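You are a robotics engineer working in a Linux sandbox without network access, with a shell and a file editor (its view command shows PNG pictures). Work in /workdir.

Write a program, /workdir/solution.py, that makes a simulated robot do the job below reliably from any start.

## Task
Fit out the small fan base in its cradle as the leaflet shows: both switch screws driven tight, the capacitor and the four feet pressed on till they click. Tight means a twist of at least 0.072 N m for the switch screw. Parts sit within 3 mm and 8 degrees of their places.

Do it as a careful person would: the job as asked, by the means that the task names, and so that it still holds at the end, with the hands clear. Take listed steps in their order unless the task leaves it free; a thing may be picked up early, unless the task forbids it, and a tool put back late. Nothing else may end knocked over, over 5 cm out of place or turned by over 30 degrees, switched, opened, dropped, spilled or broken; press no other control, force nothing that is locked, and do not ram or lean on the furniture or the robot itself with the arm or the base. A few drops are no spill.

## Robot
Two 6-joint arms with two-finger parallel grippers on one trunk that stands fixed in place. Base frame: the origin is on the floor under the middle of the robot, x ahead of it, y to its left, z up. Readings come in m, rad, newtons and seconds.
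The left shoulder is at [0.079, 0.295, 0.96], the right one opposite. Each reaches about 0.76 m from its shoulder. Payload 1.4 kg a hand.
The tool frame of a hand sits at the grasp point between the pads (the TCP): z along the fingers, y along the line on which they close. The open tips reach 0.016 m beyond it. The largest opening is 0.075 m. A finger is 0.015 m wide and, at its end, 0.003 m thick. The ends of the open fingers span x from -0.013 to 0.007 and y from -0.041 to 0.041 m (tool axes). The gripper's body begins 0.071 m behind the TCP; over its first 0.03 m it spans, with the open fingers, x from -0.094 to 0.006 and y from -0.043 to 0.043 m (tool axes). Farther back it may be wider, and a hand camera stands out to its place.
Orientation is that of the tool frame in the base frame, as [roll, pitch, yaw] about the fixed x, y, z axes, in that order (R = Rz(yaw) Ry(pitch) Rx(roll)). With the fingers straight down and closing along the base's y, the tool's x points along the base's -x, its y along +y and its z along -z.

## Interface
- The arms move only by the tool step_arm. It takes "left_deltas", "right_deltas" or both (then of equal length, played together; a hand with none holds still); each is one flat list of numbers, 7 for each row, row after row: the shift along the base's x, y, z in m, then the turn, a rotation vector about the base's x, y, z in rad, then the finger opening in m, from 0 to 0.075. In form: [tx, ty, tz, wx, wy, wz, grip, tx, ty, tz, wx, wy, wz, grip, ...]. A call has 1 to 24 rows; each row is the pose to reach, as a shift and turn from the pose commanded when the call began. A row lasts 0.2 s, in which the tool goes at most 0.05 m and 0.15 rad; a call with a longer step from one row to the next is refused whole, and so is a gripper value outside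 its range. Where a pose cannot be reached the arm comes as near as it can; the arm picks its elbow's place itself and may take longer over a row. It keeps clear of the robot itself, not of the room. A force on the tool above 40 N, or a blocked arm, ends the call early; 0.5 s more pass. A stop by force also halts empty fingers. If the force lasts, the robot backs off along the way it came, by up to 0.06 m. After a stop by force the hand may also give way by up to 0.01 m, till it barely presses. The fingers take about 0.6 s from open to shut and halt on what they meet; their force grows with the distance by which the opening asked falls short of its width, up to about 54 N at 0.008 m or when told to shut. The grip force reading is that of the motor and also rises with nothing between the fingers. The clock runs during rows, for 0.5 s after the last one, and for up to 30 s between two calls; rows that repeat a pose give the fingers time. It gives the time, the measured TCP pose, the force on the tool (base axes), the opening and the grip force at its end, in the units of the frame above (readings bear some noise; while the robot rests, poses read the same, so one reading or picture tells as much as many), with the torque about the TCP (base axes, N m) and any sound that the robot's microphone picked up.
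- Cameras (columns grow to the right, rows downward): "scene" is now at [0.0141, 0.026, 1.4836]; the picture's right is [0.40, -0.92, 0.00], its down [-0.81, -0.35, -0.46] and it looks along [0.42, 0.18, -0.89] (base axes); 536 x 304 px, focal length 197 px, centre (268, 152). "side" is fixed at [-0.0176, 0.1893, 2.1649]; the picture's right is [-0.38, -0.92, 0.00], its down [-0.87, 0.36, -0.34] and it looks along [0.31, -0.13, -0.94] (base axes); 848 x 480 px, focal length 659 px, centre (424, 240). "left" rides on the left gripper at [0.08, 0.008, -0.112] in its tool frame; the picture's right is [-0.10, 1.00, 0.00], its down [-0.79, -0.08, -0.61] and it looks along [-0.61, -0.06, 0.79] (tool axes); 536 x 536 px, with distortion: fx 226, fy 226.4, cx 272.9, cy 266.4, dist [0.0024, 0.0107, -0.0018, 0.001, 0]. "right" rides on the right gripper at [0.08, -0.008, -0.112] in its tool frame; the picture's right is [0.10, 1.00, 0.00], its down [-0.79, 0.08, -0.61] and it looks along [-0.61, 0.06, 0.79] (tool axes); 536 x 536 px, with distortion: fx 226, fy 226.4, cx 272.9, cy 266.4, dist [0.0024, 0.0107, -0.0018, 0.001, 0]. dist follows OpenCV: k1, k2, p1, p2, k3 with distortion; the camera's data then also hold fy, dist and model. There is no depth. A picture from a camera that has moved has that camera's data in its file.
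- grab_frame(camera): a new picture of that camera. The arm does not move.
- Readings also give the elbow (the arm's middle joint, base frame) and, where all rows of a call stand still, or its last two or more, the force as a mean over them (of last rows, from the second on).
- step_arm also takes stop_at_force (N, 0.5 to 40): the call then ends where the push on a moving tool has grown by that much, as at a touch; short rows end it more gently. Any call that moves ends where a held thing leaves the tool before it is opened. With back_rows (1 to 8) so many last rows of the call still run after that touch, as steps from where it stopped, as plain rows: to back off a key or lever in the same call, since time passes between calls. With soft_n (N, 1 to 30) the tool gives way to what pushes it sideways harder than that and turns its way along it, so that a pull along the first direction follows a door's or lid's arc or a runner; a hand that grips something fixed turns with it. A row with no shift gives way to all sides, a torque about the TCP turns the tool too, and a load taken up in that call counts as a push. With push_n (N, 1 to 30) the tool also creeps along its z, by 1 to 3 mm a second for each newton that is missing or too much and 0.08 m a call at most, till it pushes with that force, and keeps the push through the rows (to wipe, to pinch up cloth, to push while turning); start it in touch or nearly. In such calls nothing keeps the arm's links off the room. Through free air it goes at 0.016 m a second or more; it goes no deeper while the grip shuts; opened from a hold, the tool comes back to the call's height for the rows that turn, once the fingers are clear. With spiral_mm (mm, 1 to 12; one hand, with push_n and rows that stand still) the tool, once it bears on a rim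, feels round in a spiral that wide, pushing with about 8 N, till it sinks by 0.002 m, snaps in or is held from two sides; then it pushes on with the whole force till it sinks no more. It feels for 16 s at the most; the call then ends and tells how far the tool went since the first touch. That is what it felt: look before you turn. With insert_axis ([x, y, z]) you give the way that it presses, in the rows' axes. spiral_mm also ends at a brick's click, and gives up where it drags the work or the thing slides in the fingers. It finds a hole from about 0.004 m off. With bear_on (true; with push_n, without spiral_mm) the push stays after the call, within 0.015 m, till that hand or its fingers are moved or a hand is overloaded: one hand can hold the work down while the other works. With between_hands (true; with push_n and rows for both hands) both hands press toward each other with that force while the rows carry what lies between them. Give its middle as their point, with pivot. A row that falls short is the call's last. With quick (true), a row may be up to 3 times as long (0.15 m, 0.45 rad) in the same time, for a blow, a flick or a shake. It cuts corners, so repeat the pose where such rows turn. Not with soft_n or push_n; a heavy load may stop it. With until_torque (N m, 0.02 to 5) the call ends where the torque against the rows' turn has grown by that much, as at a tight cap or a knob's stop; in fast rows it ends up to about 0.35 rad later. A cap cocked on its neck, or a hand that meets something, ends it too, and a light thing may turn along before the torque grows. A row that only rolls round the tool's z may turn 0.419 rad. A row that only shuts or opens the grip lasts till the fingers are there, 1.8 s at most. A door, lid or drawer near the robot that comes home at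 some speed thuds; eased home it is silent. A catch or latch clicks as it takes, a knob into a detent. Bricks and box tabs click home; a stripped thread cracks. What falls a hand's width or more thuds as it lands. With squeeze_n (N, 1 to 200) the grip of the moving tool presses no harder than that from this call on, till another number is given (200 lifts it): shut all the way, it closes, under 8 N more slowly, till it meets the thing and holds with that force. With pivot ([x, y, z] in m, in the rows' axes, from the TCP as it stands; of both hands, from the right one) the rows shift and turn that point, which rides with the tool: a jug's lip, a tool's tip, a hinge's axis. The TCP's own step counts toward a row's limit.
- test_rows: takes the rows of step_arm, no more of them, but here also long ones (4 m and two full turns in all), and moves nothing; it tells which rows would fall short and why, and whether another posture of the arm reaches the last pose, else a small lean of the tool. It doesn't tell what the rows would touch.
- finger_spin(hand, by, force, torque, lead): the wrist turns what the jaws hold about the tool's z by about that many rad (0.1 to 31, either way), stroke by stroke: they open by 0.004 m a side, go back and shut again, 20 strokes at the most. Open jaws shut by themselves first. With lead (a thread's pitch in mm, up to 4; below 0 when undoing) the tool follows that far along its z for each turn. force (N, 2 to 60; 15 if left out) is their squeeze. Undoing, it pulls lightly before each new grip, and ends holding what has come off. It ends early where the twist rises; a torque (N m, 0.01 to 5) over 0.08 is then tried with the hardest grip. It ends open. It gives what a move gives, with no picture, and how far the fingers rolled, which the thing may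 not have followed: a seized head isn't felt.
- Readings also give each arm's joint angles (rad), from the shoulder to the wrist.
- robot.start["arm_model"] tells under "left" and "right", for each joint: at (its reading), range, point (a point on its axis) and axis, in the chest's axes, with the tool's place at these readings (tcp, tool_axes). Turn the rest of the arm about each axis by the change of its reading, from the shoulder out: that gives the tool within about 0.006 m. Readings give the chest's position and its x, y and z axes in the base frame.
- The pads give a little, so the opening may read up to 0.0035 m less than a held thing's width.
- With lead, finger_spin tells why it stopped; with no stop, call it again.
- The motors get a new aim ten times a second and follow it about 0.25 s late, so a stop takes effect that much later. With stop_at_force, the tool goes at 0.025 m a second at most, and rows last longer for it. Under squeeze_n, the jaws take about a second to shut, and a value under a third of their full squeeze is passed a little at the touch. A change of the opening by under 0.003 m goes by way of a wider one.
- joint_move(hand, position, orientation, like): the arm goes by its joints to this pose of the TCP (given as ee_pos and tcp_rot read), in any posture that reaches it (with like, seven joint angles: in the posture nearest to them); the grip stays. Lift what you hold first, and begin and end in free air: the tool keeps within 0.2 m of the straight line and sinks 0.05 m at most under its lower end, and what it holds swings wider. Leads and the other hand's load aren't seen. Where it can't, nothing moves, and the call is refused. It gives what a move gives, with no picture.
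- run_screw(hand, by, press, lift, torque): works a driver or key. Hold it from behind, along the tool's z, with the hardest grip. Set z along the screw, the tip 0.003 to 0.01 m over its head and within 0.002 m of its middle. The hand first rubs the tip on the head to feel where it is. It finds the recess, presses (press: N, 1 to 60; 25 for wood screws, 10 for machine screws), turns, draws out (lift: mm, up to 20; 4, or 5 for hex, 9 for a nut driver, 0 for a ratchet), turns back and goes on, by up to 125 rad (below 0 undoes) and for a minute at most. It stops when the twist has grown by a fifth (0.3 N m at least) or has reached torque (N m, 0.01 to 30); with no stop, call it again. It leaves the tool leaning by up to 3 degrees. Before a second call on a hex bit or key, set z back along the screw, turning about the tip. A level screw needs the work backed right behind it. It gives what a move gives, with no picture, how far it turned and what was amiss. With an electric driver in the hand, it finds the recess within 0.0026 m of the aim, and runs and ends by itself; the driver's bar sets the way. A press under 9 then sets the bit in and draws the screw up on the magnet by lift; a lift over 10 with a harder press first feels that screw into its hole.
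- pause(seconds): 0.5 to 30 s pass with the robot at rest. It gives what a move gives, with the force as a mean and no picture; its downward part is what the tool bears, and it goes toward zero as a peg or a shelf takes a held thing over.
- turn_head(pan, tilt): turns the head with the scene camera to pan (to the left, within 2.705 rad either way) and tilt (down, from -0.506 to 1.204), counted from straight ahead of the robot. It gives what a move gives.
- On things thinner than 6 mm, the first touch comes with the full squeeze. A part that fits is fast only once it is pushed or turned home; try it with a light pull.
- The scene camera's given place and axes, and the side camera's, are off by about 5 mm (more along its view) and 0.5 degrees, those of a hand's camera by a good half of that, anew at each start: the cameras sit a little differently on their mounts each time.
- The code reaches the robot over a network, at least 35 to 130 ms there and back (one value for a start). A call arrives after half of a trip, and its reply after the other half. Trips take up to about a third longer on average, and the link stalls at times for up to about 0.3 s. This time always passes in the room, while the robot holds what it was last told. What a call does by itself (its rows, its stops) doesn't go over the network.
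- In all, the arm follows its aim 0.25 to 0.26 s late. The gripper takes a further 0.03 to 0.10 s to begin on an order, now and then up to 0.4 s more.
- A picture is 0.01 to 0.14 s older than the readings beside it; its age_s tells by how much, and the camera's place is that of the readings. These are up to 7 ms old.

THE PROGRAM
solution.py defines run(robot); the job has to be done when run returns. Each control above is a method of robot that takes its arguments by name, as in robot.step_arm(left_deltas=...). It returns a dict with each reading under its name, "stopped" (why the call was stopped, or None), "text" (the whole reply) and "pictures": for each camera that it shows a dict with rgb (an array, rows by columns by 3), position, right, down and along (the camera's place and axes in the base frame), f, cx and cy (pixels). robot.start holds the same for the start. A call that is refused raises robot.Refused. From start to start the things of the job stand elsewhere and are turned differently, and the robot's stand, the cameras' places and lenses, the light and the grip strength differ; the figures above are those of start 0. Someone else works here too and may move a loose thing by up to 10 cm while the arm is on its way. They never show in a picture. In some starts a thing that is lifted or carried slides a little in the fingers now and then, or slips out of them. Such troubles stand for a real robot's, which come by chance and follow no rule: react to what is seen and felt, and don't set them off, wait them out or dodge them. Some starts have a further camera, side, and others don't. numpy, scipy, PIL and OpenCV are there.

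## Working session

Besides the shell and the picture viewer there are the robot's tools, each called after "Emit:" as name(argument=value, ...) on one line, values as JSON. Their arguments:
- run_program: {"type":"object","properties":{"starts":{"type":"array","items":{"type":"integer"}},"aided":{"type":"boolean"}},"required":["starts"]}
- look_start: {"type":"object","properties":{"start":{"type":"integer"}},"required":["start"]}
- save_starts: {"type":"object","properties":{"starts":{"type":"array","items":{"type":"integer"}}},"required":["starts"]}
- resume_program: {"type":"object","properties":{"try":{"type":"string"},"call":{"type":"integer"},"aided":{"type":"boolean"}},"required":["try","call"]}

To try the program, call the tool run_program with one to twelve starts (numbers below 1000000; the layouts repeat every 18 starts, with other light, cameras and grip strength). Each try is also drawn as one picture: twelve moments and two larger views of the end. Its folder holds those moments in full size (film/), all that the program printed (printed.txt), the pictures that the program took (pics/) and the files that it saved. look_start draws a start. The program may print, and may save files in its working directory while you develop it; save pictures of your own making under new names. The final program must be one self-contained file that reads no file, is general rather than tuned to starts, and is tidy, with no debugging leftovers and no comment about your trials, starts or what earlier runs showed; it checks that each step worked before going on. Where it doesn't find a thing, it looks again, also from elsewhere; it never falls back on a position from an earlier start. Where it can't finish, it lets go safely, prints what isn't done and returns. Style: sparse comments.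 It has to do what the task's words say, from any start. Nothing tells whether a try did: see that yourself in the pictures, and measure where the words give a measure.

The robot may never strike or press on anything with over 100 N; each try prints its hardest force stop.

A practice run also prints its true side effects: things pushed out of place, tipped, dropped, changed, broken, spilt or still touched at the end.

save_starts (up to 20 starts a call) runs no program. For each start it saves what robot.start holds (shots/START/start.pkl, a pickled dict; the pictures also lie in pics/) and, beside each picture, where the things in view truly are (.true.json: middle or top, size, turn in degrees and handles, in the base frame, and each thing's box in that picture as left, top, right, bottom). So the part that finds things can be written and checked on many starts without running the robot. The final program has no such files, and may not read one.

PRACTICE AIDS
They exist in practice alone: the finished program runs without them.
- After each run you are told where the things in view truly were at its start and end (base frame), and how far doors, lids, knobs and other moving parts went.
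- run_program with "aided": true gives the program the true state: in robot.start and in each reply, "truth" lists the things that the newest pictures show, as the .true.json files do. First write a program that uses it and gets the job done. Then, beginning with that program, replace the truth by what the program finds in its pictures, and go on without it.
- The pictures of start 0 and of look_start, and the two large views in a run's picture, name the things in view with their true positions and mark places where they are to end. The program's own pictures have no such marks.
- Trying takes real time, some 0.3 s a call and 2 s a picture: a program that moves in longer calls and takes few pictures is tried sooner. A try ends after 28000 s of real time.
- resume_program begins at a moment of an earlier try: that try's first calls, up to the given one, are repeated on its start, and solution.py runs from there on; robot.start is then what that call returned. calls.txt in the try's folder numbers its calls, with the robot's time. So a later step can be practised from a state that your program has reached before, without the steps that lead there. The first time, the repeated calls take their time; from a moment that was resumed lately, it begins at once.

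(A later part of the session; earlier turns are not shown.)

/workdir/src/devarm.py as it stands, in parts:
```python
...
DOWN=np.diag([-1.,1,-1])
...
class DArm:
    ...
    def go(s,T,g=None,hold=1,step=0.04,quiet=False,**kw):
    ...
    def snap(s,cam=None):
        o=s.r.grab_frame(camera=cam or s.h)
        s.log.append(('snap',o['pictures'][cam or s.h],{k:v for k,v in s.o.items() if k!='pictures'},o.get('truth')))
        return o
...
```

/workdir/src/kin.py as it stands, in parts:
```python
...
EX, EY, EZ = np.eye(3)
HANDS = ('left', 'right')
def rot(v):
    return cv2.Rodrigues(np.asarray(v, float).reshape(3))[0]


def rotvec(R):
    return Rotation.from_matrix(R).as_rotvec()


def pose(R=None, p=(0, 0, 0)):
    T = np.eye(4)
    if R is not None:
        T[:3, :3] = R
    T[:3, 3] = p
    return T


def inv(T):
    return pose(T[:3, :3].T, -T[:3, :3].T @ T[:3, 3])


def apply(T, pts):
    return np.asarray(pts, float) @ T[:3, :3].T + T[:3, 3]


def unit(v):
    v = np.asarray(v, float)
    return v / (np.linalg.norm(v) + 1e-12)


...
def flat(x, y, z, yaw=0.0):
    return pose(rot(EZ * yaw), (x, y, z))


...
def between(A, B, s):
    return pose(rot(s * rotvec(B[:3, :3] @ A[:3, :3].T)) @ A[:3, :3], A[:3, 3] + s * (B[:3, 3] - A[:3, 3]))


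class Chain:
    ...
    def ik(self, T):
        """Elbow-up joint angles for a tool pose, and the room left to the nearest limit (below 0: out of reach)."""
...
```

View /workdir/tmp/a.png

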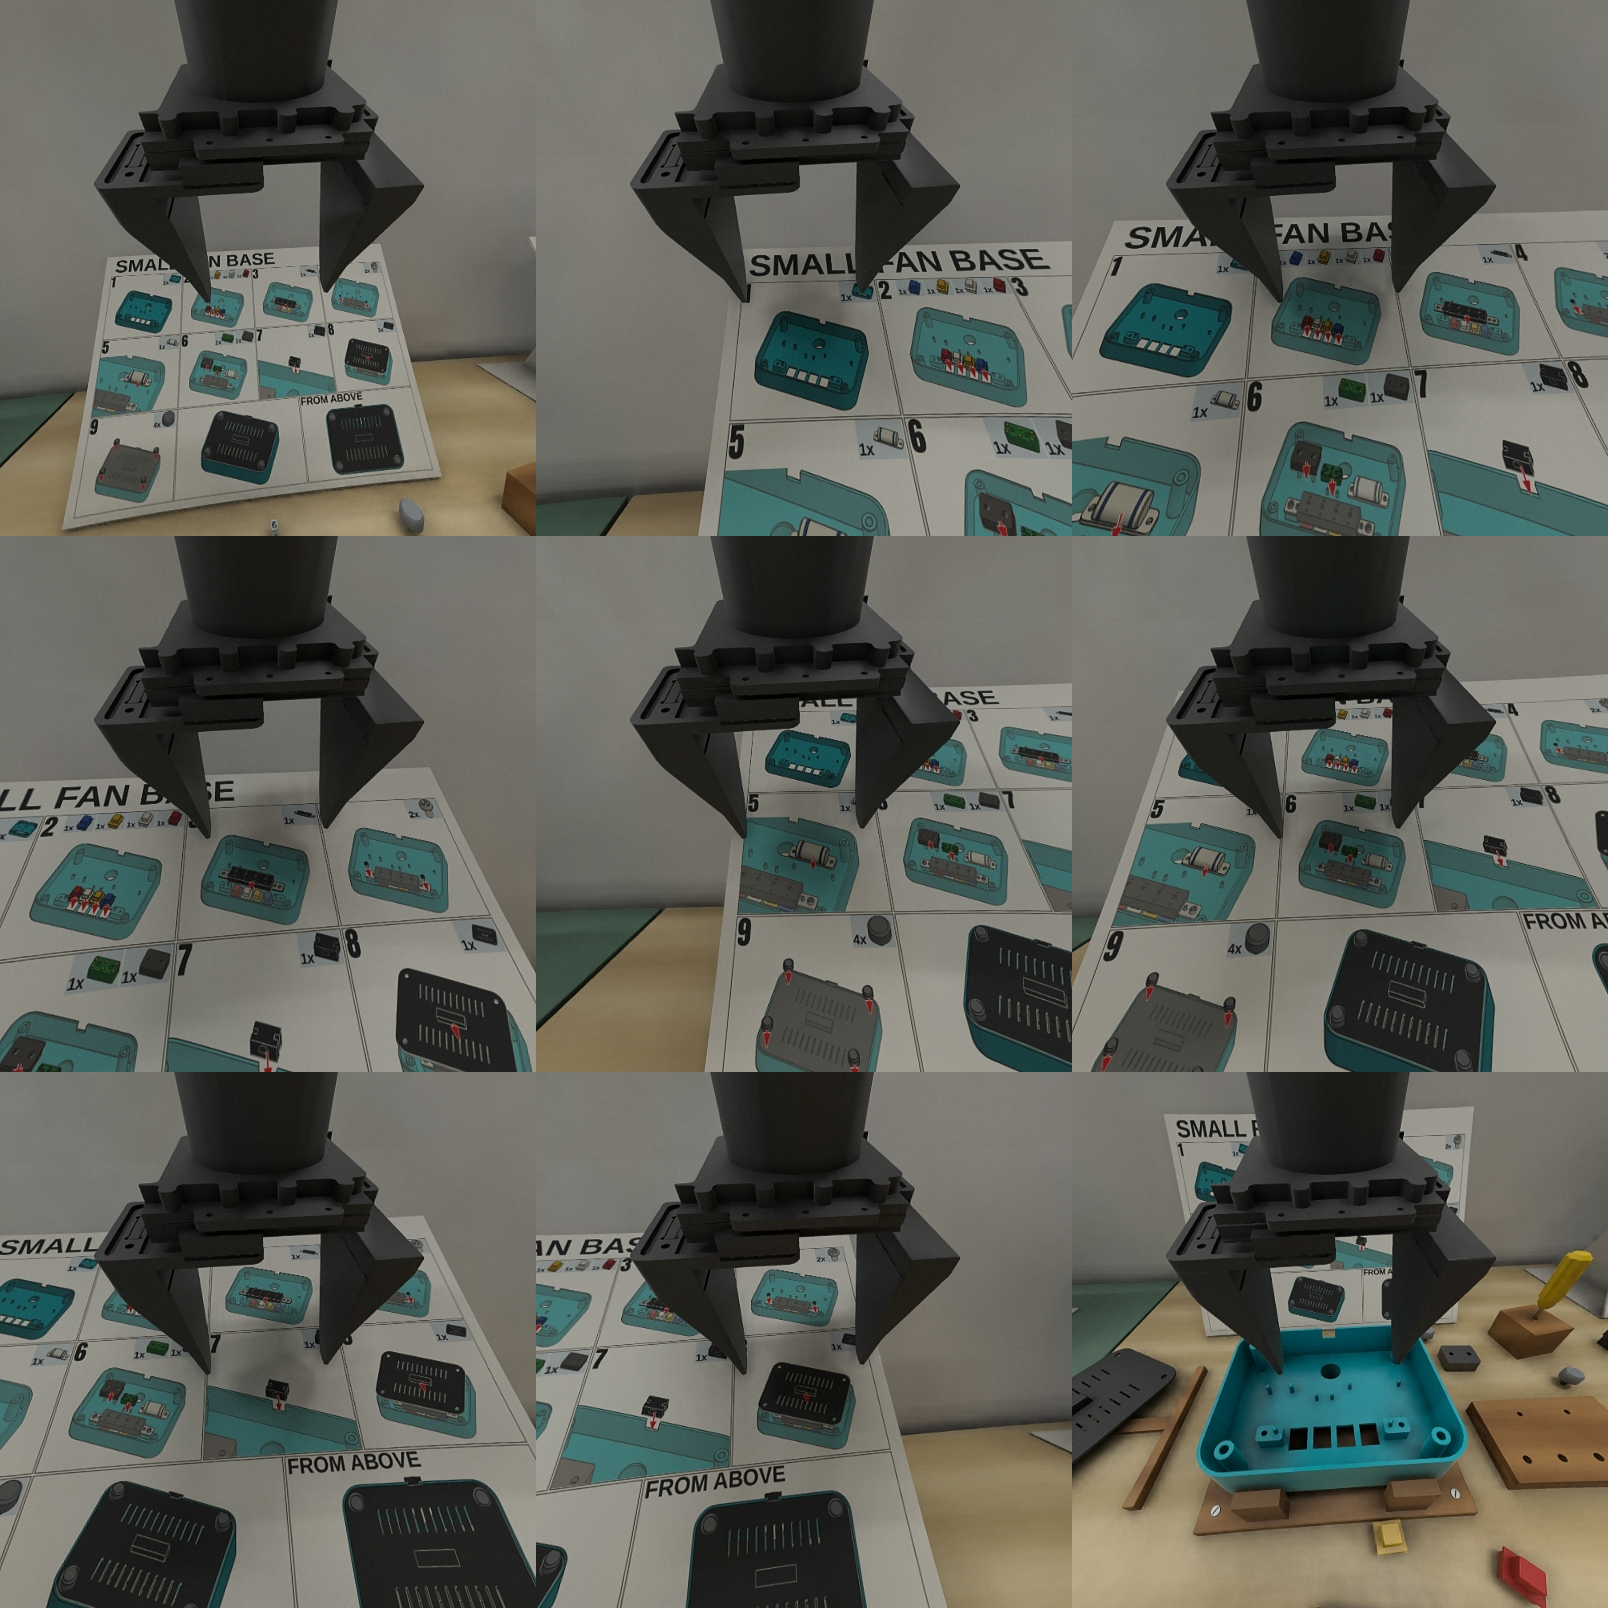

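```bash
cd /workdir; cat > tmp/crop.py <<'E'
import sys,cv2,numpy as np
# usage: crop.py out scale file:x0,y0,x1,y1 ...   (coordinates in the picture turned by 180)
out=sys.argv[1];S=int(sys.argv[2]);T=[]
for a in sys.argv[3:]:
    f,b=a.split(':');x0,y0,x1,y1=map(int,b.split(','))
    im=cv2.imread(f)
    if im.shape[0]==536: im=im[::-1,::-1]
    c=im[y0:y1,x0:x1].astype(np.float32); c=np.clip(c*235/np.percentile(c,99.5),0,255).astype(np.uint8)
    k=S/max(c.shape[:2]);c=cv2.resize(c,None,fx=k,fy=k,interpolation=cv2.INTER_CUBIC)
    t=np.zeros((S,S,3),np.uint8);t[:c.shape[0],:c.shape[1]]=c[:S,:S];T.append(t)
n=int(np.ceil(np.sqrt(len(T))))
while len(T)%n: T.append(T[0]*0)
cv2.imwrite(out,np.vstack([np.hstack(T[i:i+n]) for i in range(0,len(T),n)]))
E
R=runs/004_start9/pics; python3 tmp/crop.py tmp/a.png 520 $R/006_left.png:350,270,510,420 $R/010_left.png:185,260,345,410 $R/010_left.png:330,250,480,400 $R/020_left.png:200,270,345,385 $R/008_left.png:175,365,350,536 $R/008_left.png:380,350,530,510 $R/020_left.png:205,370,370,536 $R/028_left.png:60,230,480,536 $R/026_left.png:60,230,480,536
```

```text
(no output)
```

View /workdir/tmp/a.png

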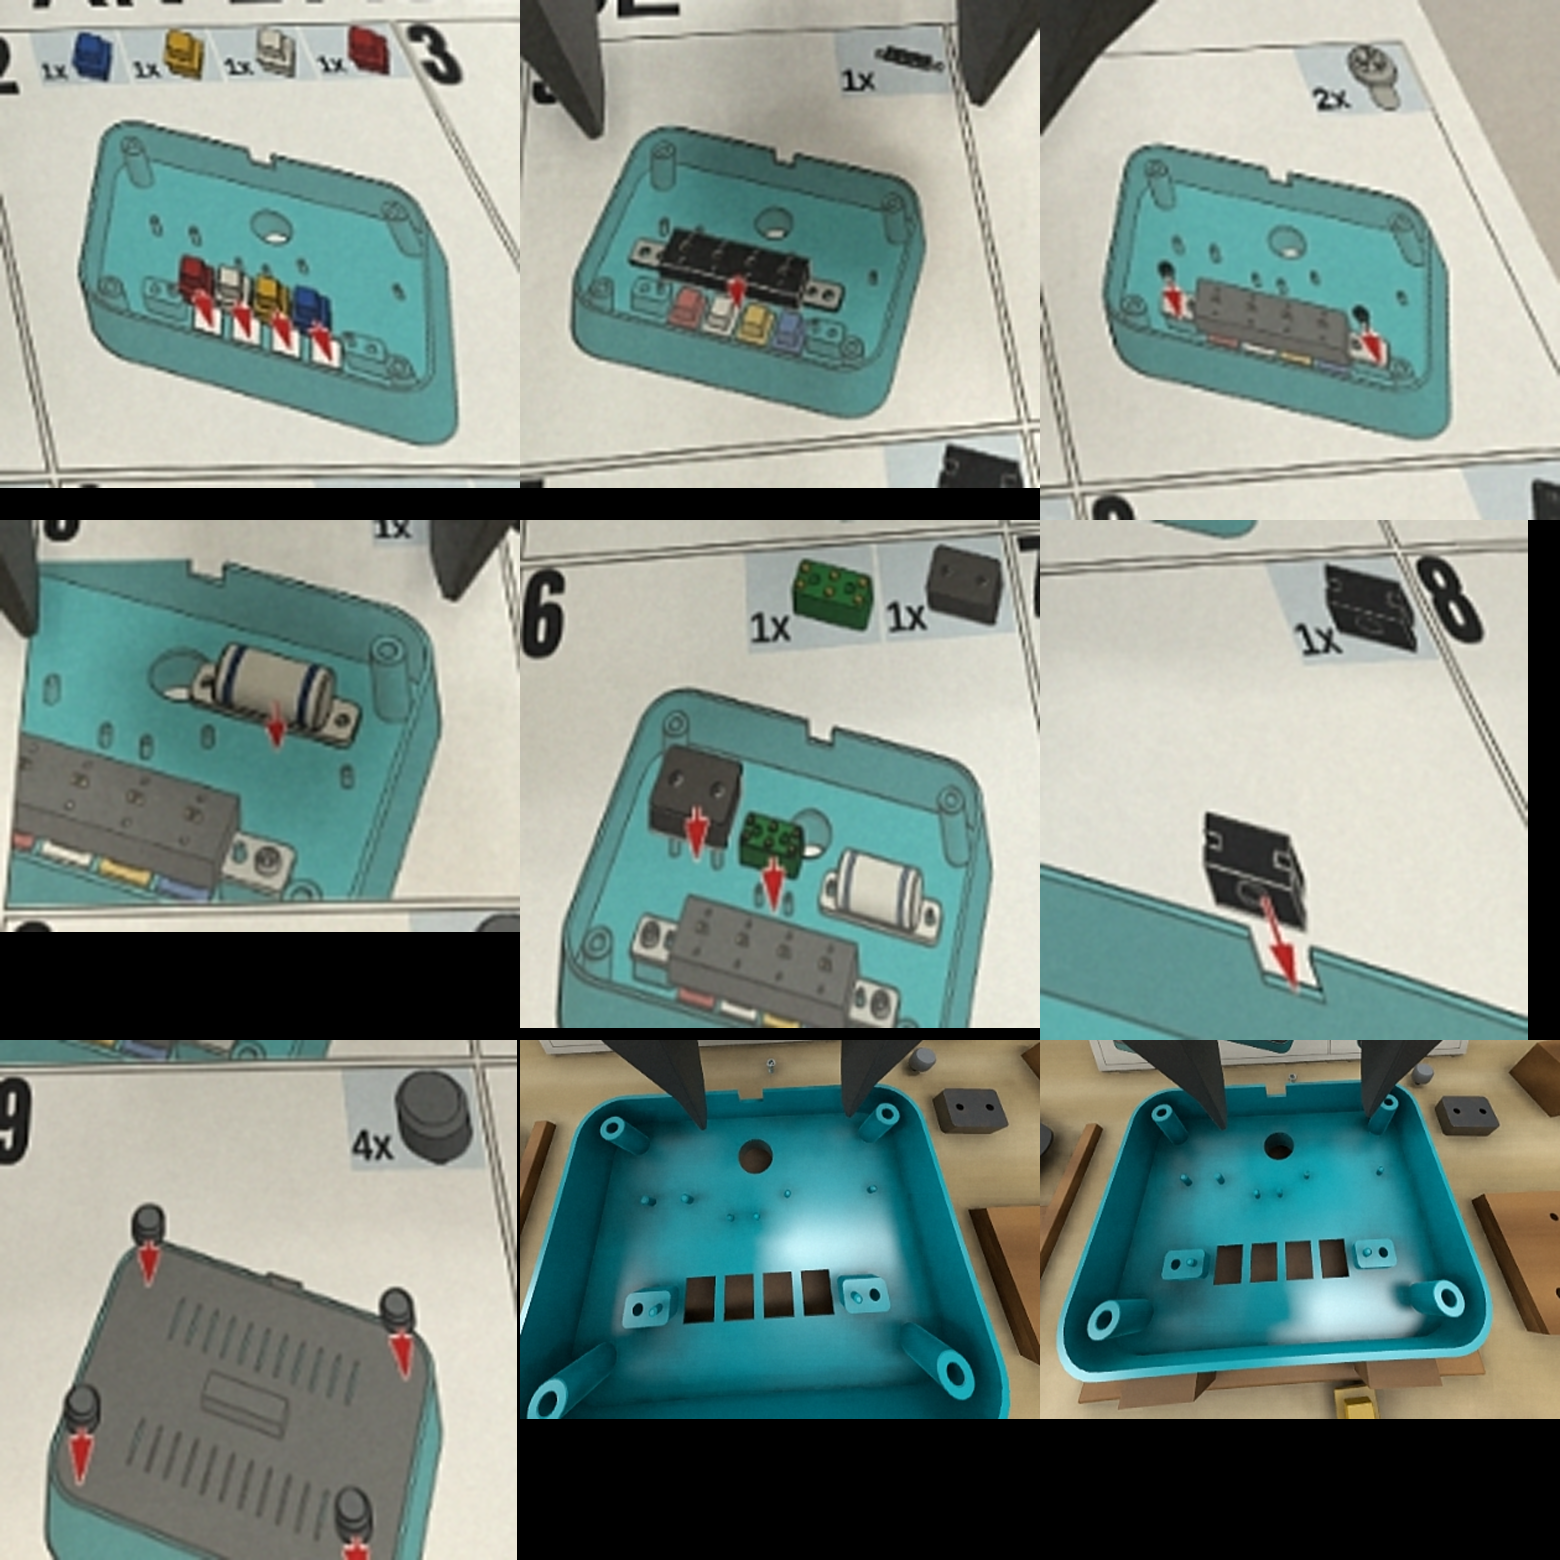

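```bash
cd /workdir
cat > tmp/e.py <<'E'
BASES={9:(0.371,0.499,45),14:(0.468,0.133,0),5:(0.615,0.046,0),16:(0.512,0.035,0)}
HEADS={9:0.977,14:0.244,5:-0.211,16:-0.042}
PTS=np.array([[0,0.041,0.016],[0,-0.041,0.016],[0.1,0,-0.1],[-0.094,0.06,-0.07],[-0.094,-0.06,-0.07],[0,0.06,-0.07],[0,-0.06,-0.07]])
def safe(T,B):
    P=apply(inv(B)@T,PTS)
    return (P[:,2]>0.855).all() and (P[:,2]>0.74+(P[:,0]-0.12)*1.45+0.08).all() and not ((P[:,1]<-0.17)&(P[:,2]<0.95)).any()
def run(robot):
    s=min(HEADS,key=lambda k:abs(HEADS[k]-robot.start['head pan, tilt'][0]))
    x,y,a=BASES[s];B=flat(x,y,0,math.radians(a))
    rng=np.random.default_rng(s)
    logs={}
    arms={h:DArm(robot,h) for h in HANDS}
    def park(A):
        A.go(pose(rot(EZ*0.5*A.c.side)@DOWN,(0.27,0.42*A.c.side,1.0)),quiet=True)
    for A in arms.values():
        A.go(pose(A.cmd[:3,:3],(A.cmd[0,3],A.cmd[1,3],0.99)),quiet=True);park(A)
    for h,N in (('left',36),('right',0 if s==9 else 14)):
        A=arms[h];n=0
        for it in range(100000):
            if n>=N: break
            R=rot(EZ*(math.radians(a)+rng.uniform(-1.9,1.9)))@rot(-EY*rng.uniform(-0.3,0.8))@rot(EX*rng.normal(0,0.15))@DOWN
            d=R@unit([-rng.uniform(0,0.4),rng.uniform(-0.4,0.4),1])
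            if d[2]>-0.6: continue
            p=apply(B,(0,0,0.79))-d*rng.uniform(0.15,0.3)
            T=pose(R,p-R@np.array([0.08,0,-0.112]))
            if not all(safe(between(A.cmd,T,k),B) and A.c.ik(between(A.cmd,T,k))[1]>0.05 for k in np.linspace(0.1,1,10)): continue
            if np.linalg.norm(rotvec(R@A.cmd[:3,:3].T))>1.5: continue
            A.go(T,quiet=True,hold=2,g=float(rng.choice([0.075,0.075,0.04,0.02,0.0])));A.snap();n+=1
        if N:
            A.go(pose(rot(-EY*0.4)@DOWN,apply(B,(-0.15,0.05*A.c.side,1.0))),quiet=True);park(A)
        logs[h]=A.log
    pickle.dump((robot.start,logs),open('log.pkl','wb'))
E
cat src/kin.py src/devarm.py tmp/e.py > solution.py
```

```text
(no output)
```

Emit:
run_program(starts=[9,14,16,5], aided=true)

```text
start 9: the program ran to its end; ended at 96 s after 78 calls; force stops 0; side effects: none; picture: runs/005_start9/film.png
truly, at the start (base frame, m): red piano key middle [0.372, 0.319, 0.753], turned 9.0 degrees; white piano key middle [0.242, 0.302, 0.753], turned -16.0 degrees; yellow piano key middle [0.326, 0.398, 0.753], turned 47.0 degrees; blue piano key middle [0.21, 0.444, 0.753], turned 174.0 degrees; piano switch middle [0.28, 0.371, 0.751], turned -52.0 degrees; ballast weight middle [0.555, 0.428, 0.749], turned -49.0 degrees; terminal block middle [0.512, 0.459, 0.747], turned 48.0 degrees; cord grommet middle [0.137, 0.526, 0.748], turned 132.0 degrees; vented base plate middle [0.174, 0.73, 0.756], turned 16.0 degrees; switch screw middle [0.395, 0.263, 0.748], turned 43.0 degrees; run capacitor middle [0.412, 0.174, 0.753], turned -153.0 degrees; push-in foot middle [0.337, 0.237, 0.752], turned -106.0 degrees; push-in foot middle [0.507, 0.112, 0.752], turned 114.0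 degrees; push-in foot middle [0.569, 0.482, 0.752], turned -174.0 degrees; push-in foot middle [0.606, 0.313, 0.752], turned 177.0 degrees; plate rest middle [0.219, 0.665, 0.746], turned -45.0 degrees
truly, at the end (base frame, m): red piano key middle [0.372, 0.319, 0.753], turned 9.0 degrees; white piano key middle [0.242, 0.302, 0.753], turned -16.0 degrees; yellow piano key middle [0.326, 0.398, 0.753], turned 47.0 degrees; blue piano key middle [0.21, 0.444, 0.753], turned 174.0 degrees; piano switch middle [0.28, 0.371, 0.751], turned -52.0 degrees; ballast weight middle [0.555, 0.428, 0.749], turned -49.0 degrees; terminal block middle [0.512, 0.459, 0.747], turned 48.0 degrees; cord grommet middle [0.137, 0.526, 0.748], turned 132.0 degrees; vented base plate middle [0.174, 0.73, 0.756], turned 16.0 degrees; run capacitor middle [0.412, 0.174, 0.753], turned -153.0 degrees; push-in foot middle [0.337, 0.237, 0.752], turned -106.0 degrees; push-in foot middle [0.507, 0.112, 0.752], turned 114.0 degrees; push-in foot middle [0.569, 0.482, 0.752], turned -174.0 degrees; push-in foot middle [0.606, 0.313, 0.752], turned 177.0 degrees; small fan base middle [0.371, 0.499, 0.787], turned -45.0 degrees; parts block middle [0.506, 0.315, 0.75], turned -45.0 degrees

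start 14: the program ran to its end; ended at 141 s after 108 calls; force stops 0; side effects: none; picture: runs/005_start14/film.png
truly, at the start (base frame, m): red piano key middle [0.579, 0.264, 0.753], turned -154.0 degrees; white piano key middle [0.355, 0.165, 0.753], turned -29.0 degrees; yellow piano key middle [0.324, 0.299, 0.753], turned -48.0 degrees; blue piano key middle [0.308, 0.142, 0.753], turned 40.0 degrees; piano switch middle [0.337, 0.039, 0.751], turned -71.0 degrees; ballast weight middle [0.546, -0.032, 0.749], turned 27.0 degrees; terminal block middle [0.337, -0.217, 0.747], turned -63.0 degrees; cord grommet middle [0.264, 0.268, 0.748], turned 54.0 degrees; vented base plate middle [0.496, 0.376, 0.758], turned 0.0 degrees; switch screw middle [0.239, 0.006, 0.748], turned -137.0 degrees; switch screw middle [0.276, 0.049, 0.748], turned -97.0 degrees; run capacitor middle [0.311, -0.13, 0.753], turned 42.0 degrees; push-in foot middle [0.568, 0.202, 0.752], turned -160.0 degrees; push-in foot middle [0.537, -0.086, 0.752], turned 88.0 degrees; push-in foot middle [0.251, 0.163, 0.752], turned -59.0 degrees; push-in foot middle [0.411, 0.004, 0.752], turned 154.0 degrees
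truly, at the end (base frame, m): red piano key middle [0.579, 0.264, 0.753], turned -154.0 degrees; white piano key middle [0.355, 0.165, 0.753], turned -29.0 degrees; yellow piano key middle [0.324, 0.299, 0.753], turned -48.0 degrees; blue piano key middle [0.308, 0.142, 0.753], turned 40.0 degrees; piano switch middle [0.337, 0.039, 0.751], turned -71.0 degrees; ballast weight middle [0.546, -0.032, 0.749], turned 27.0 degrees; terminal block middle [0.337, -0.217, 0.747], turned -63.0 degrees; cord grommet middle [0.264, 0.268, 0.748], turned 54.0 degrees; vented base plate middle [0.496, 0.376, 0.758], turned 0.0 degrees; run capacitor middle [0.311, -0.13, 0.753], turned 42.0 degrees; push-in foot middle [0.568, 0.202, 0.752], turned -160.0 degrees; push-in foot middle [0.537, -0.086, 0.752], turned 88.0 degrees; push-in foot middle [0.251, 0.163, 0.752], turned -59.0 degrees; push-in foot middle [0.411, 0.004, 0.752], turned 154.0 degrees; fuse base middle [0.32, -0.405, 0.753], turned -92.0 degrees; rocker switch middle [0.32, -0.468, 0.755], turned -95.0 degrees

start 16: the program ran to its end; ended at 131 s after 108 calls; force stops 0; side effects: none; picture: runs/005_start16/film.png
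truly, at the start (base frame, m): red piano key middle [0.623, -0.05, 0.753], turned 161.0 degrees; white piano key middle [0.395, 0.244, 0.753], turned 128.0 degrees; yellow piano key middle [0.408, -0.12, 0.753], turned -40.0 degrees; blue piano key middle [0.329, 0.243, 0.753], turned 7.0 degrees; piano switch middle [0.368, -0.017, 0.751], turned 98.0 degrees; ballast weight middle [0.593, -0.16, 0.749], turned 0.0 degrees; terminal block middle [0.399, -0.217, 0.747], turned 90.0 degrees; cord grommet middle [0.444, 0.185, 0.748], turned 42.0 degrees; vented base plate middle [0.533, 0.35, 0.755], turned 82.0 degrees; switch screw middle [0.297, 0.08, 0.748], turned -16.0 degrees; switch screw middle [0.652, -0.011, 0.748], turned -101.0 degrees; run capacitor middle [0.299, 0.004, 0.753], turned -117.0 degrees; push-in foot middle [0.313, -0.08, 0.752], turned -96.0 degrees; push-in foot middle [0.401, -0.295, 0.752], turned 150.0 degrees; push-in foot middle [0.338, -0.334, 0.752], turned -114.0 degrees; push-in foot middle [0.569, -0.097, 0.752], turned 73.0 degrees
truly, at the end (base frame, m): red piano key middle [0.623, -0.05, 0.753], turned 161.0 degrees; white piano key middle [0.395, 0.244, 0.753], turned 128.0 degrees; yellow piano key middle [0.408, -0.12, 0.753], turned -40.0 degrees; blue piano key middle [0.329, 0.243, 0.753], turned 7.0 degrees; piano switch middle [0.368, -0.017, 0.751], turned 98.0 degrees; ballast weight middle [0.593, -0.16, 0.749], turned 0.0 degrees; terminal block middle [0.399, -0.217, 0.747], turned 90.0 degrees; cord grommet middle [0.444, 0.185, 0.748], turned 42.0 degrees; vented base plate middle [0.533, 0.35, 0.755], turned 82.0 degrees; run capacitor middle [0.299, 0.004, 0.753], turned -117.0 degrees; push-in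 foot middle [0.313, -0.08, 0.752], turned -96.0 degrees; push-in foot middle [0.401, -0.295, 0.752], turned 150.0 degrees; push-in foot middle [0.338, -0.334, 0.752], turned -114.0 degrees; push-in foot middle [0.569, -0.097, 0.752], turned 73.0 degrees; fan regulator middle [0.385, -0.425, 0.759], turned -92.0 degrees; motor rotor middle [0.39, 0.57, 0.805], turned -90.0 degrees

start 5: the program ran to its end; ended at 129 s after 107 calls; force stops 0; side effects: none; picture: runs/005_start5/film.png
truly, at the start (base frame, m): red piano key middle [0.506, 0.254, 0.753], turned 124.0 degrees; white piano key middle [0.49, 0.091, 0.753], turned 10.0 degrees; yellow piano key middle [0.49, 0.342, 0.753], turned 132.0 degrees; blue piano key middle [0.413, 0.096, 0.753], turned 68.0 degrees; piano switch middle [0.456, -0.043, 0.751], turned -93.0 degrees; ballast weight middle [0.672, -0.138, 0.749], turned 15.0 degrees; terminal block middle [0.739, -0.114, 0.747], turned 70.0 degrees; cord grommet middle [0.575, 0.178, 0.748], turned -82.0 degrees; vented base plate middle [0.631, 0.324, 0.757], turned -104.0 degrees; switch screw middle [0.503, -0.053, 0.748], turned -37.0 degrees; switch screw middle [0.409, -0.004, 0.748], turned 78.0 degrees; run capacitor middle [0.469, -0.198, 0.753], turned -96.0 degrees; push-in foot middle [0.423, -0.166, 0.752], turned 76.0 degrees; push-in foot middle [0.489, -0.317, 0.752], turned 5.0 degrees; push-in foot middle [0.434, -0.296, 0.752], turned -3.0 degrees; push-in foot middle [0.525, -0.264, 0.752], turned -104.0 degrees
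truly, at the end (base frame, m): red piano key middle [0.506, 0.254, 0.753], turned 124.0 degrees; white piano key middle [0.49, 0.091, 0.753], turned 10.0 degrees; yellow piano key middle [0.49, 0.342, 0.753], turned 132.0 degrees; blue piano key middle [0.413, 0.096, 0.753], turned 68.0 degrees; piano switch middle [0.456, -0.043, 0.751], turned -93.0 degrees; ballast weight middle [0.672, -0.138, 0.749], turned 15.0 degrees; terminal block middle [0.739, -0.114, 0.747], turned 70.0 degrees; cord grommet middle [0.575, 0.178, 0.748], turned -82.0 degrees; vented base plate middle [0.631, 0.324, 0.757], turned -104.0 degrees; switch screw middle [0.503, -0.053, 0.748], turned -37.0 degrees; run capacitor middle [0.469, -0.198, 0.753], turned -96.0 degrees; push-in foot middle [0.423, -0.166, 0.752], turned 76.0 degrees; push-in foot middle [0.489, -0.317, 0.752], turned 5.0 degrees; push-in foot middle [0.434, -0.296, 0.752], turned -3.0 degrees; push-in foot middle [0.525, -0.264, 0.752], turned -104.0 degrees; brass thumb nut middle [0.455, 0.475, 0.745], turned -95.0 degrees
UNREACHABLE [ 0.465 -0.004  1.   ] [0.6607 1.0019 0.2402 1.5773 1.8121 0.6213] -0.09408814145490885
```

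```bash
cd /workdir; ls runs; for r in runs/00[5-8]*; do ls $r/pics/*.png | wc -l; head -c 600 $r/printed.txt; tail -1 $r/calls.txt; ls -la --time-style=full-iso $r/log.pkl; done; df -h /workdir
```

```text
002_start1
003_start0
004_start9
005_start14
005_start16
005_start5
005_start9
54
108 140.9 s step_arm
-rw-r--r-- 1 agent agent 46954095 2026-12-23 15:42:43.330662342 +0000 runs/005_start14/log.pkl
54
108 130.7 s step_arm
-rw-r--r-- 1 agent agent 46954178 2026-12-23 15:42:32.222661873 +0000 runs/005_start16/log.pkl
54
UNREACHABLE [ 0.465 -0.004  1.   ] [0.6607 1.0019 0.2402 1.5773 1.8121 0.6213] -0.09408814145490885
107 128.6 s step_arm
-rw-r--r-- 1 agent agent 46949609 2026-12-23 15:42:37.326662089 +0000 runs/005_start5/log.pkl
40
78 95.6 s step_arm
-rw-r--r-- 1 agent agent 34771659 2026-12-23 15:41:55.550660327 +0000 runs/005_start9/log.pkl
Filesystem      Size  Used Avail Use% Mounted on
/dev/vda        252G  1.8G   80G   3% /
```

```bash
cd /workdir; cat > tmp/grid.py <<'E'
import sys,cv2,numpy as np
# usage: grid.py out zoom file:x0,y0,x1,y1  (raw pixel coordinates, with ticks)
out=sys.argv[1];k=int(sys.argv[2]);T=[]
for a in sys.argv[3:]:
    f,b=a.split(':');x0,y0,x1,y1=map(int,b.split(','))
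    im=cv2.imread(f);c=im[y0:y1,x0:x1].astype(np.float32); c=(255*np.clip(c/np.percentile(c,99.5),0,1)**0.8).astype(np.uint8)
    c=cv2.resize(c,None,fx=k,fy=k,interpolation=cv2.INTER_CUBIC)
    st=20 if k<6 else 10
    for x in range(-(-x0//st)*st,x1,st):
        cv2.putText(c,str(x),(int((x-x0+.5)*k)-10,12),0,0.4,(0,0,255),1)
        for y in range(-(-y0//st)*st,y1,st): cv2.circle(c,(int((x-x0+.5)*k),int((y-y0+.5)*k)),1,(0,0,255),-1)
    for y in range(-(-y0//st)*st,y1,st): cv2.putText(c,str(y),(0,int((y-y0+.5)*k)+4),0,0.4,(0,0,255),1)
    T.append(c)
H=max(t.shape[0] for t in T)
cv2.imwrite(out,np.hstack([np.pad(t,((0,H-t.shape[0]),(0,4),(0,0))) for t in T]))
E
python3 - <<'E'
from PIL import Image
import glob
fs=sorted(glob.glob('/workdir/runs/005_start14/pics/*.png'))[4:]
W=Image.new('RGB',(268*6,268*4))
for i,f in enumerate(fs[::2][:24]):
    W.paste(Image.open(f).rotate(180).resize((268,268),Image.LANCZOS),((i%6)*268,(i//6)*268))
W.save('/workdir/tmp/b.png')
E
python3 tmp/grid.py tmp/a.png 4 runs/004_start9/pics/026_left.png:70,30,470,290
```

```text
(no output)
```

View /workdir/tmp/a.png

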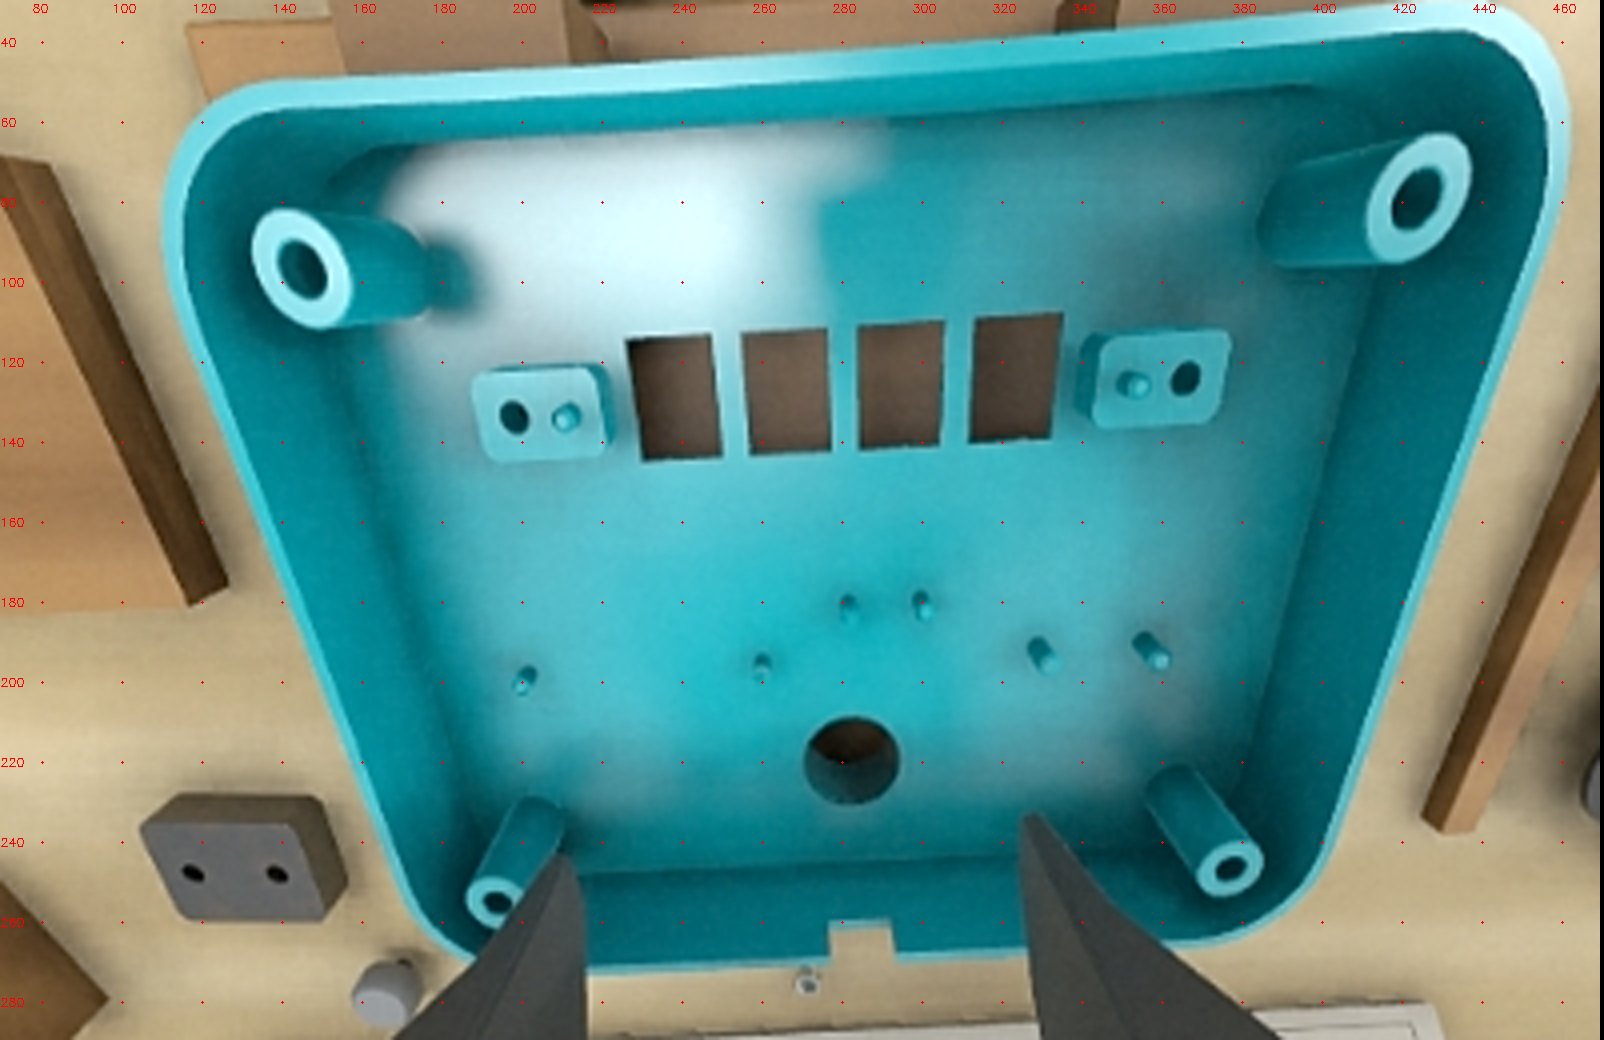

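View /workdir/tmp/b.png

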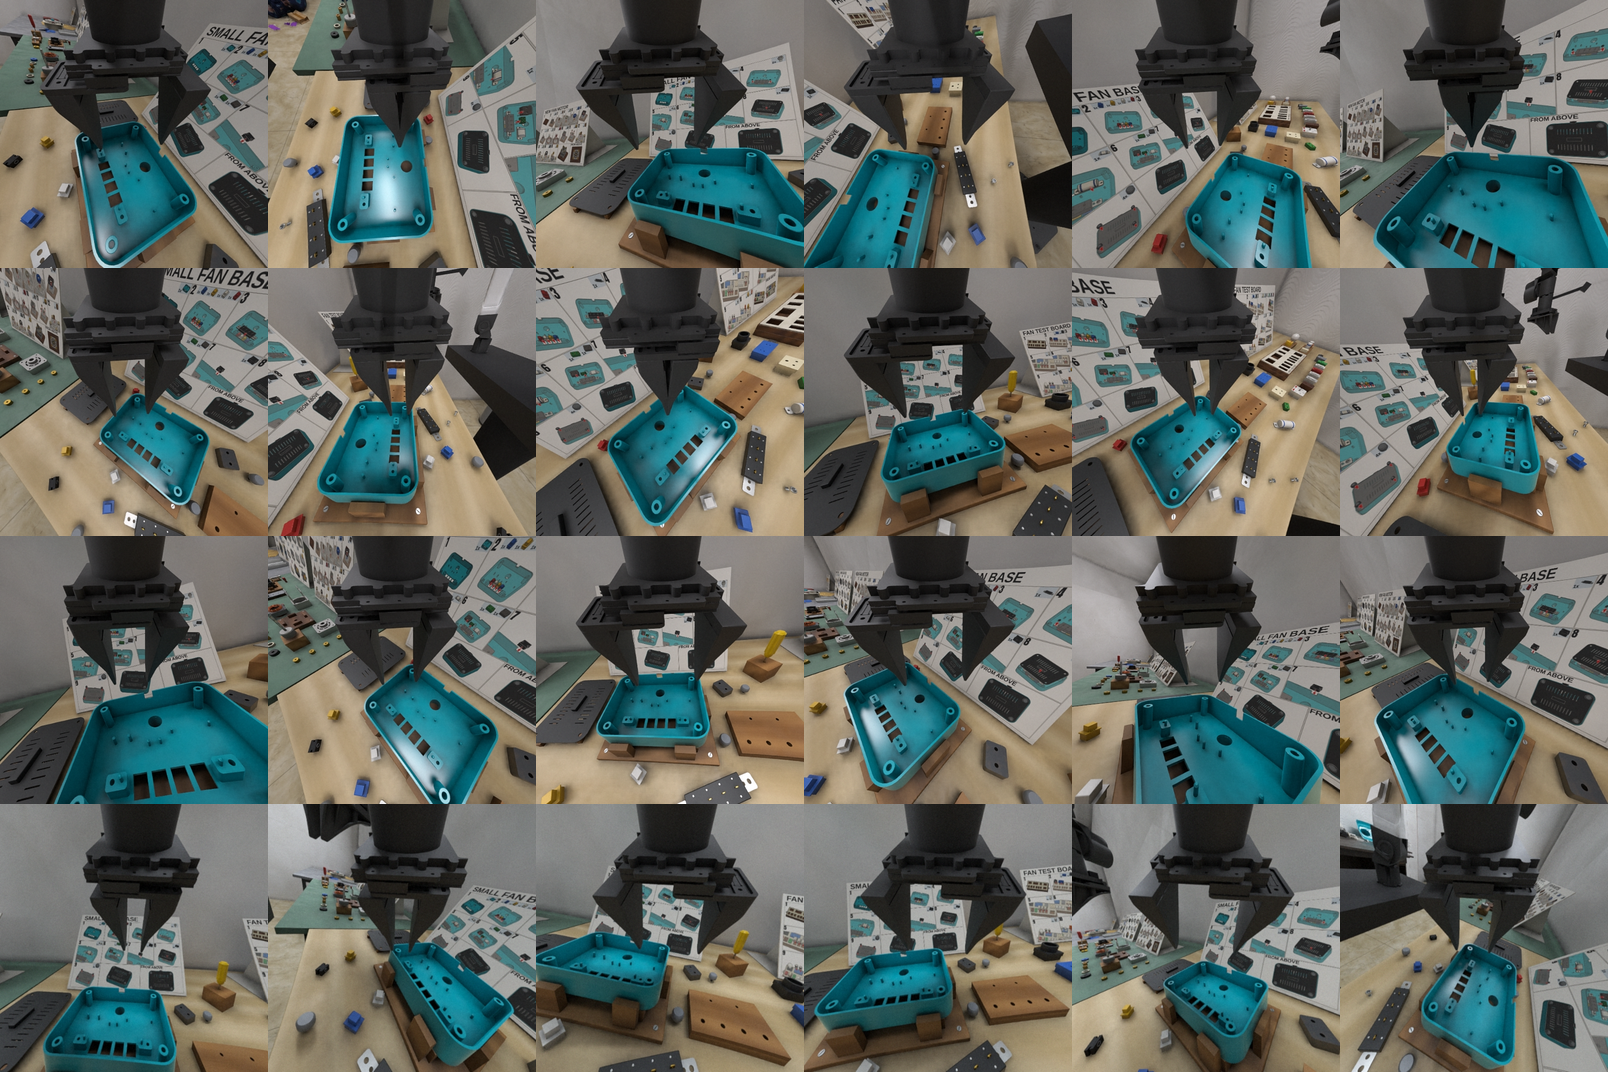

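```bash
cd /workdir; cat > tmp/t2.py <<'E'
import sys,json; sys.path.insert(0,'src')
from kin import *
np.set_printoptions(precision=1,suppress=True,linewidth=160)
c=json.load(open('runs/004_start9/pics/026_left.json'))
K=np.array([[c['f'],0,c['cx']],[0,c['fy'],c['cy']],[0,0,1]]);D=np.array(c['dist'])
P=np.array([[-57,-82,77],[-57,82,77],[57,-82,77],[57,82,77]],float)
uv=np.array([[145.5,96.5],[424,79],[193.5,255],[377,246.5]])
ok,r,t=cv2.solvePnP(P,uv,K,D,flags=cv2.SOLVEPNP_IPPE)
r,t=cv2.solvePnPRefineLM(P,uv,K,D,r,t)
print(cv2.projectPoints(P,r,t,K,D)[0][:,0]-uv)
T=inv(pose(rot(r),t.ravel()));print(T)
def bp(u,v,z):
    d=T[:3,:3]@np.append(cv2.undistortPoints(np.array([[[u,v]]],float),K,D).ravel(),1);return T[:3,3]+d*(z-T[2,3])/d[2]
for n,pts,zs in [('rim',[(280,41),(280,49),(135,165),(140,165),(300,271),(432,180),(276.5,271),(293.5,269.5),(116,62),(125,64)],[80]),
 ('post',[(132.5,90),(157.5,102),(139.5,94),(151.5,99)],[77]),
 ('floor',[(226,114.5),(247,113),(230,145),(250,143.5),(313,108.5),(335,107.5),(311.5,140),(332,139),(282.5,219.5),(294.5,219.5),(201.5,198),(260,194.5),(281.5,180.5),(299.5,179.5),(329.5,191.5),(355.5,190),(280,244.5),(290,59),(400,150)],[37,40,43]),
 ('boss',[(198,133.5),(211,133),(366,124),(352.5,125),(187.5,128),(219,135),(205,121.5),(205,145)],[50,53])]:
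    for p in pts: print(n,p,*[bp(*p,z)[:2] for z in zs])
E
python3 tmp/t2.py
```

```text
[[-0.2 -0.3]
 [-0.2 -0.1]
 [ 0.9  0.1]
 [-0.2  0.4]]
[[  0.    0.8   0.6 -54.4]
 [  1.   -0.   -0.   -7.8]
 [  0.    0.6  -0.8 247.9]
 [  0.    0.    0.    1. ]]
rim (280, 41) [-76.4  -1.1]
rim (280, 49) [-73.5  -1.2]
rim (135, 165) [ -20.6 -102.3]
rim (140, 165) [-20.5 -98.9]
rim (300, 271) [78.1 13.9]
rim (432, 180) [ -0.2 107. ]
rim (276.5, 271) [76.8 -8.2]
rim (293.5, 269.5) [75.9  7.8]
rim (116, 62) [-71.5 -90.6]
rim (125, 64) [-70.7 -86.1]
post (132.5, 90) [-60.  -88.3]
post (157.5, 102) [-54.1 -75.8]
post (139.5, 94) [-58.1 -85. ]
post (151.5, 99) [-55.6 -78.8]
floor (226, 114.5) [-44.4 -42. ] [-44.5 -41.5] [-44.7 -41. ]
floor (247, 113) [-44.6 -25.7] [-44.8 -25.4] [-44.9 -25.2]
floor (230, 145) [-23.6 -42.2] [-24.1 -41.7] [-24.5 -41.2]
floor (250, 143.5) [-24.  -25.6] [-24.4 -25.3] [-24.8 -25.1]
floor (313, 108.5) [-45.  25.] [-45.2  24.5] [-45.3  24. ]
floor (335, 107.5) [-44.8  41.7] [-44.9  41. ] [-45.1  40.3]
floor (311.5, 140) [-24.1  25.1] [-24.5  24.7] [-24.9  24.2]
floor (332, 139) [-23.9  41.9] [-24.4  41.2] [-24.8  40.5]
floor (282.5, 219.5) [45.  0.] [43.6 -0.1] [42.2 -0.2]
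floor (294.5, 219.5) [45.7 12.1] [44.2 11.8] [42.8 11.6]
floor (201.5, 198) [ 19.2 -76.2] [ 18.2 -75.2] [ 17.1 -74.2]
floor (260, 194.5) [ 18.6 -20.6] [ 17.6 -20.5] [ 16.5 -20.3]
floor (281.5, 180.5) [ 6.9 -0.2] [ 6.  -0.3] [ 5.1 -0.4]
floor (299.5, 179.5) [ 6.8 16.1] [ 5.9 15.8] [ 5.1 15.4]
floor (329.5, 191.5) [19.1 44.5] [18.  43.7] [17. 43.]
floor (355.5, 190) [19.  68.6] [17.9 67.5] [16.9 66.4]
floor (280, 244.5) [74.2 -3.3] [72.4 -3.3] [70.5 -3.4]
floor (290, 59) [-73.2   7.3] [-73.    7.1] [-72.7   6.9]
floor (400, 150) [-12.7 100.1] [-13.3  98.5] [-13.9  97. ]
boss (198, 133.5) [-34.2 -63. ] [-34.5 -62.1]
boss (211, 133) [-34.1 -53.1] [-34.4 -52.4]
boss (366, 124) [-34.2  62.9] [-34.5  61.9]
boss (352.5, 125) [-34.1  53. ] [-34.4  52.1]
boss (187.5, 128) [-38.  -69.9] [-38.3 -69. ]
boss (219, 135) [-32.6 -47.4] [-32.9 -46.8]
boss (205, 121.5) [-41.5 -56. ] [-41.7 -55.3]
boss (205, 145) [-26.4 -59.5] [-26.8 -58.7]
```

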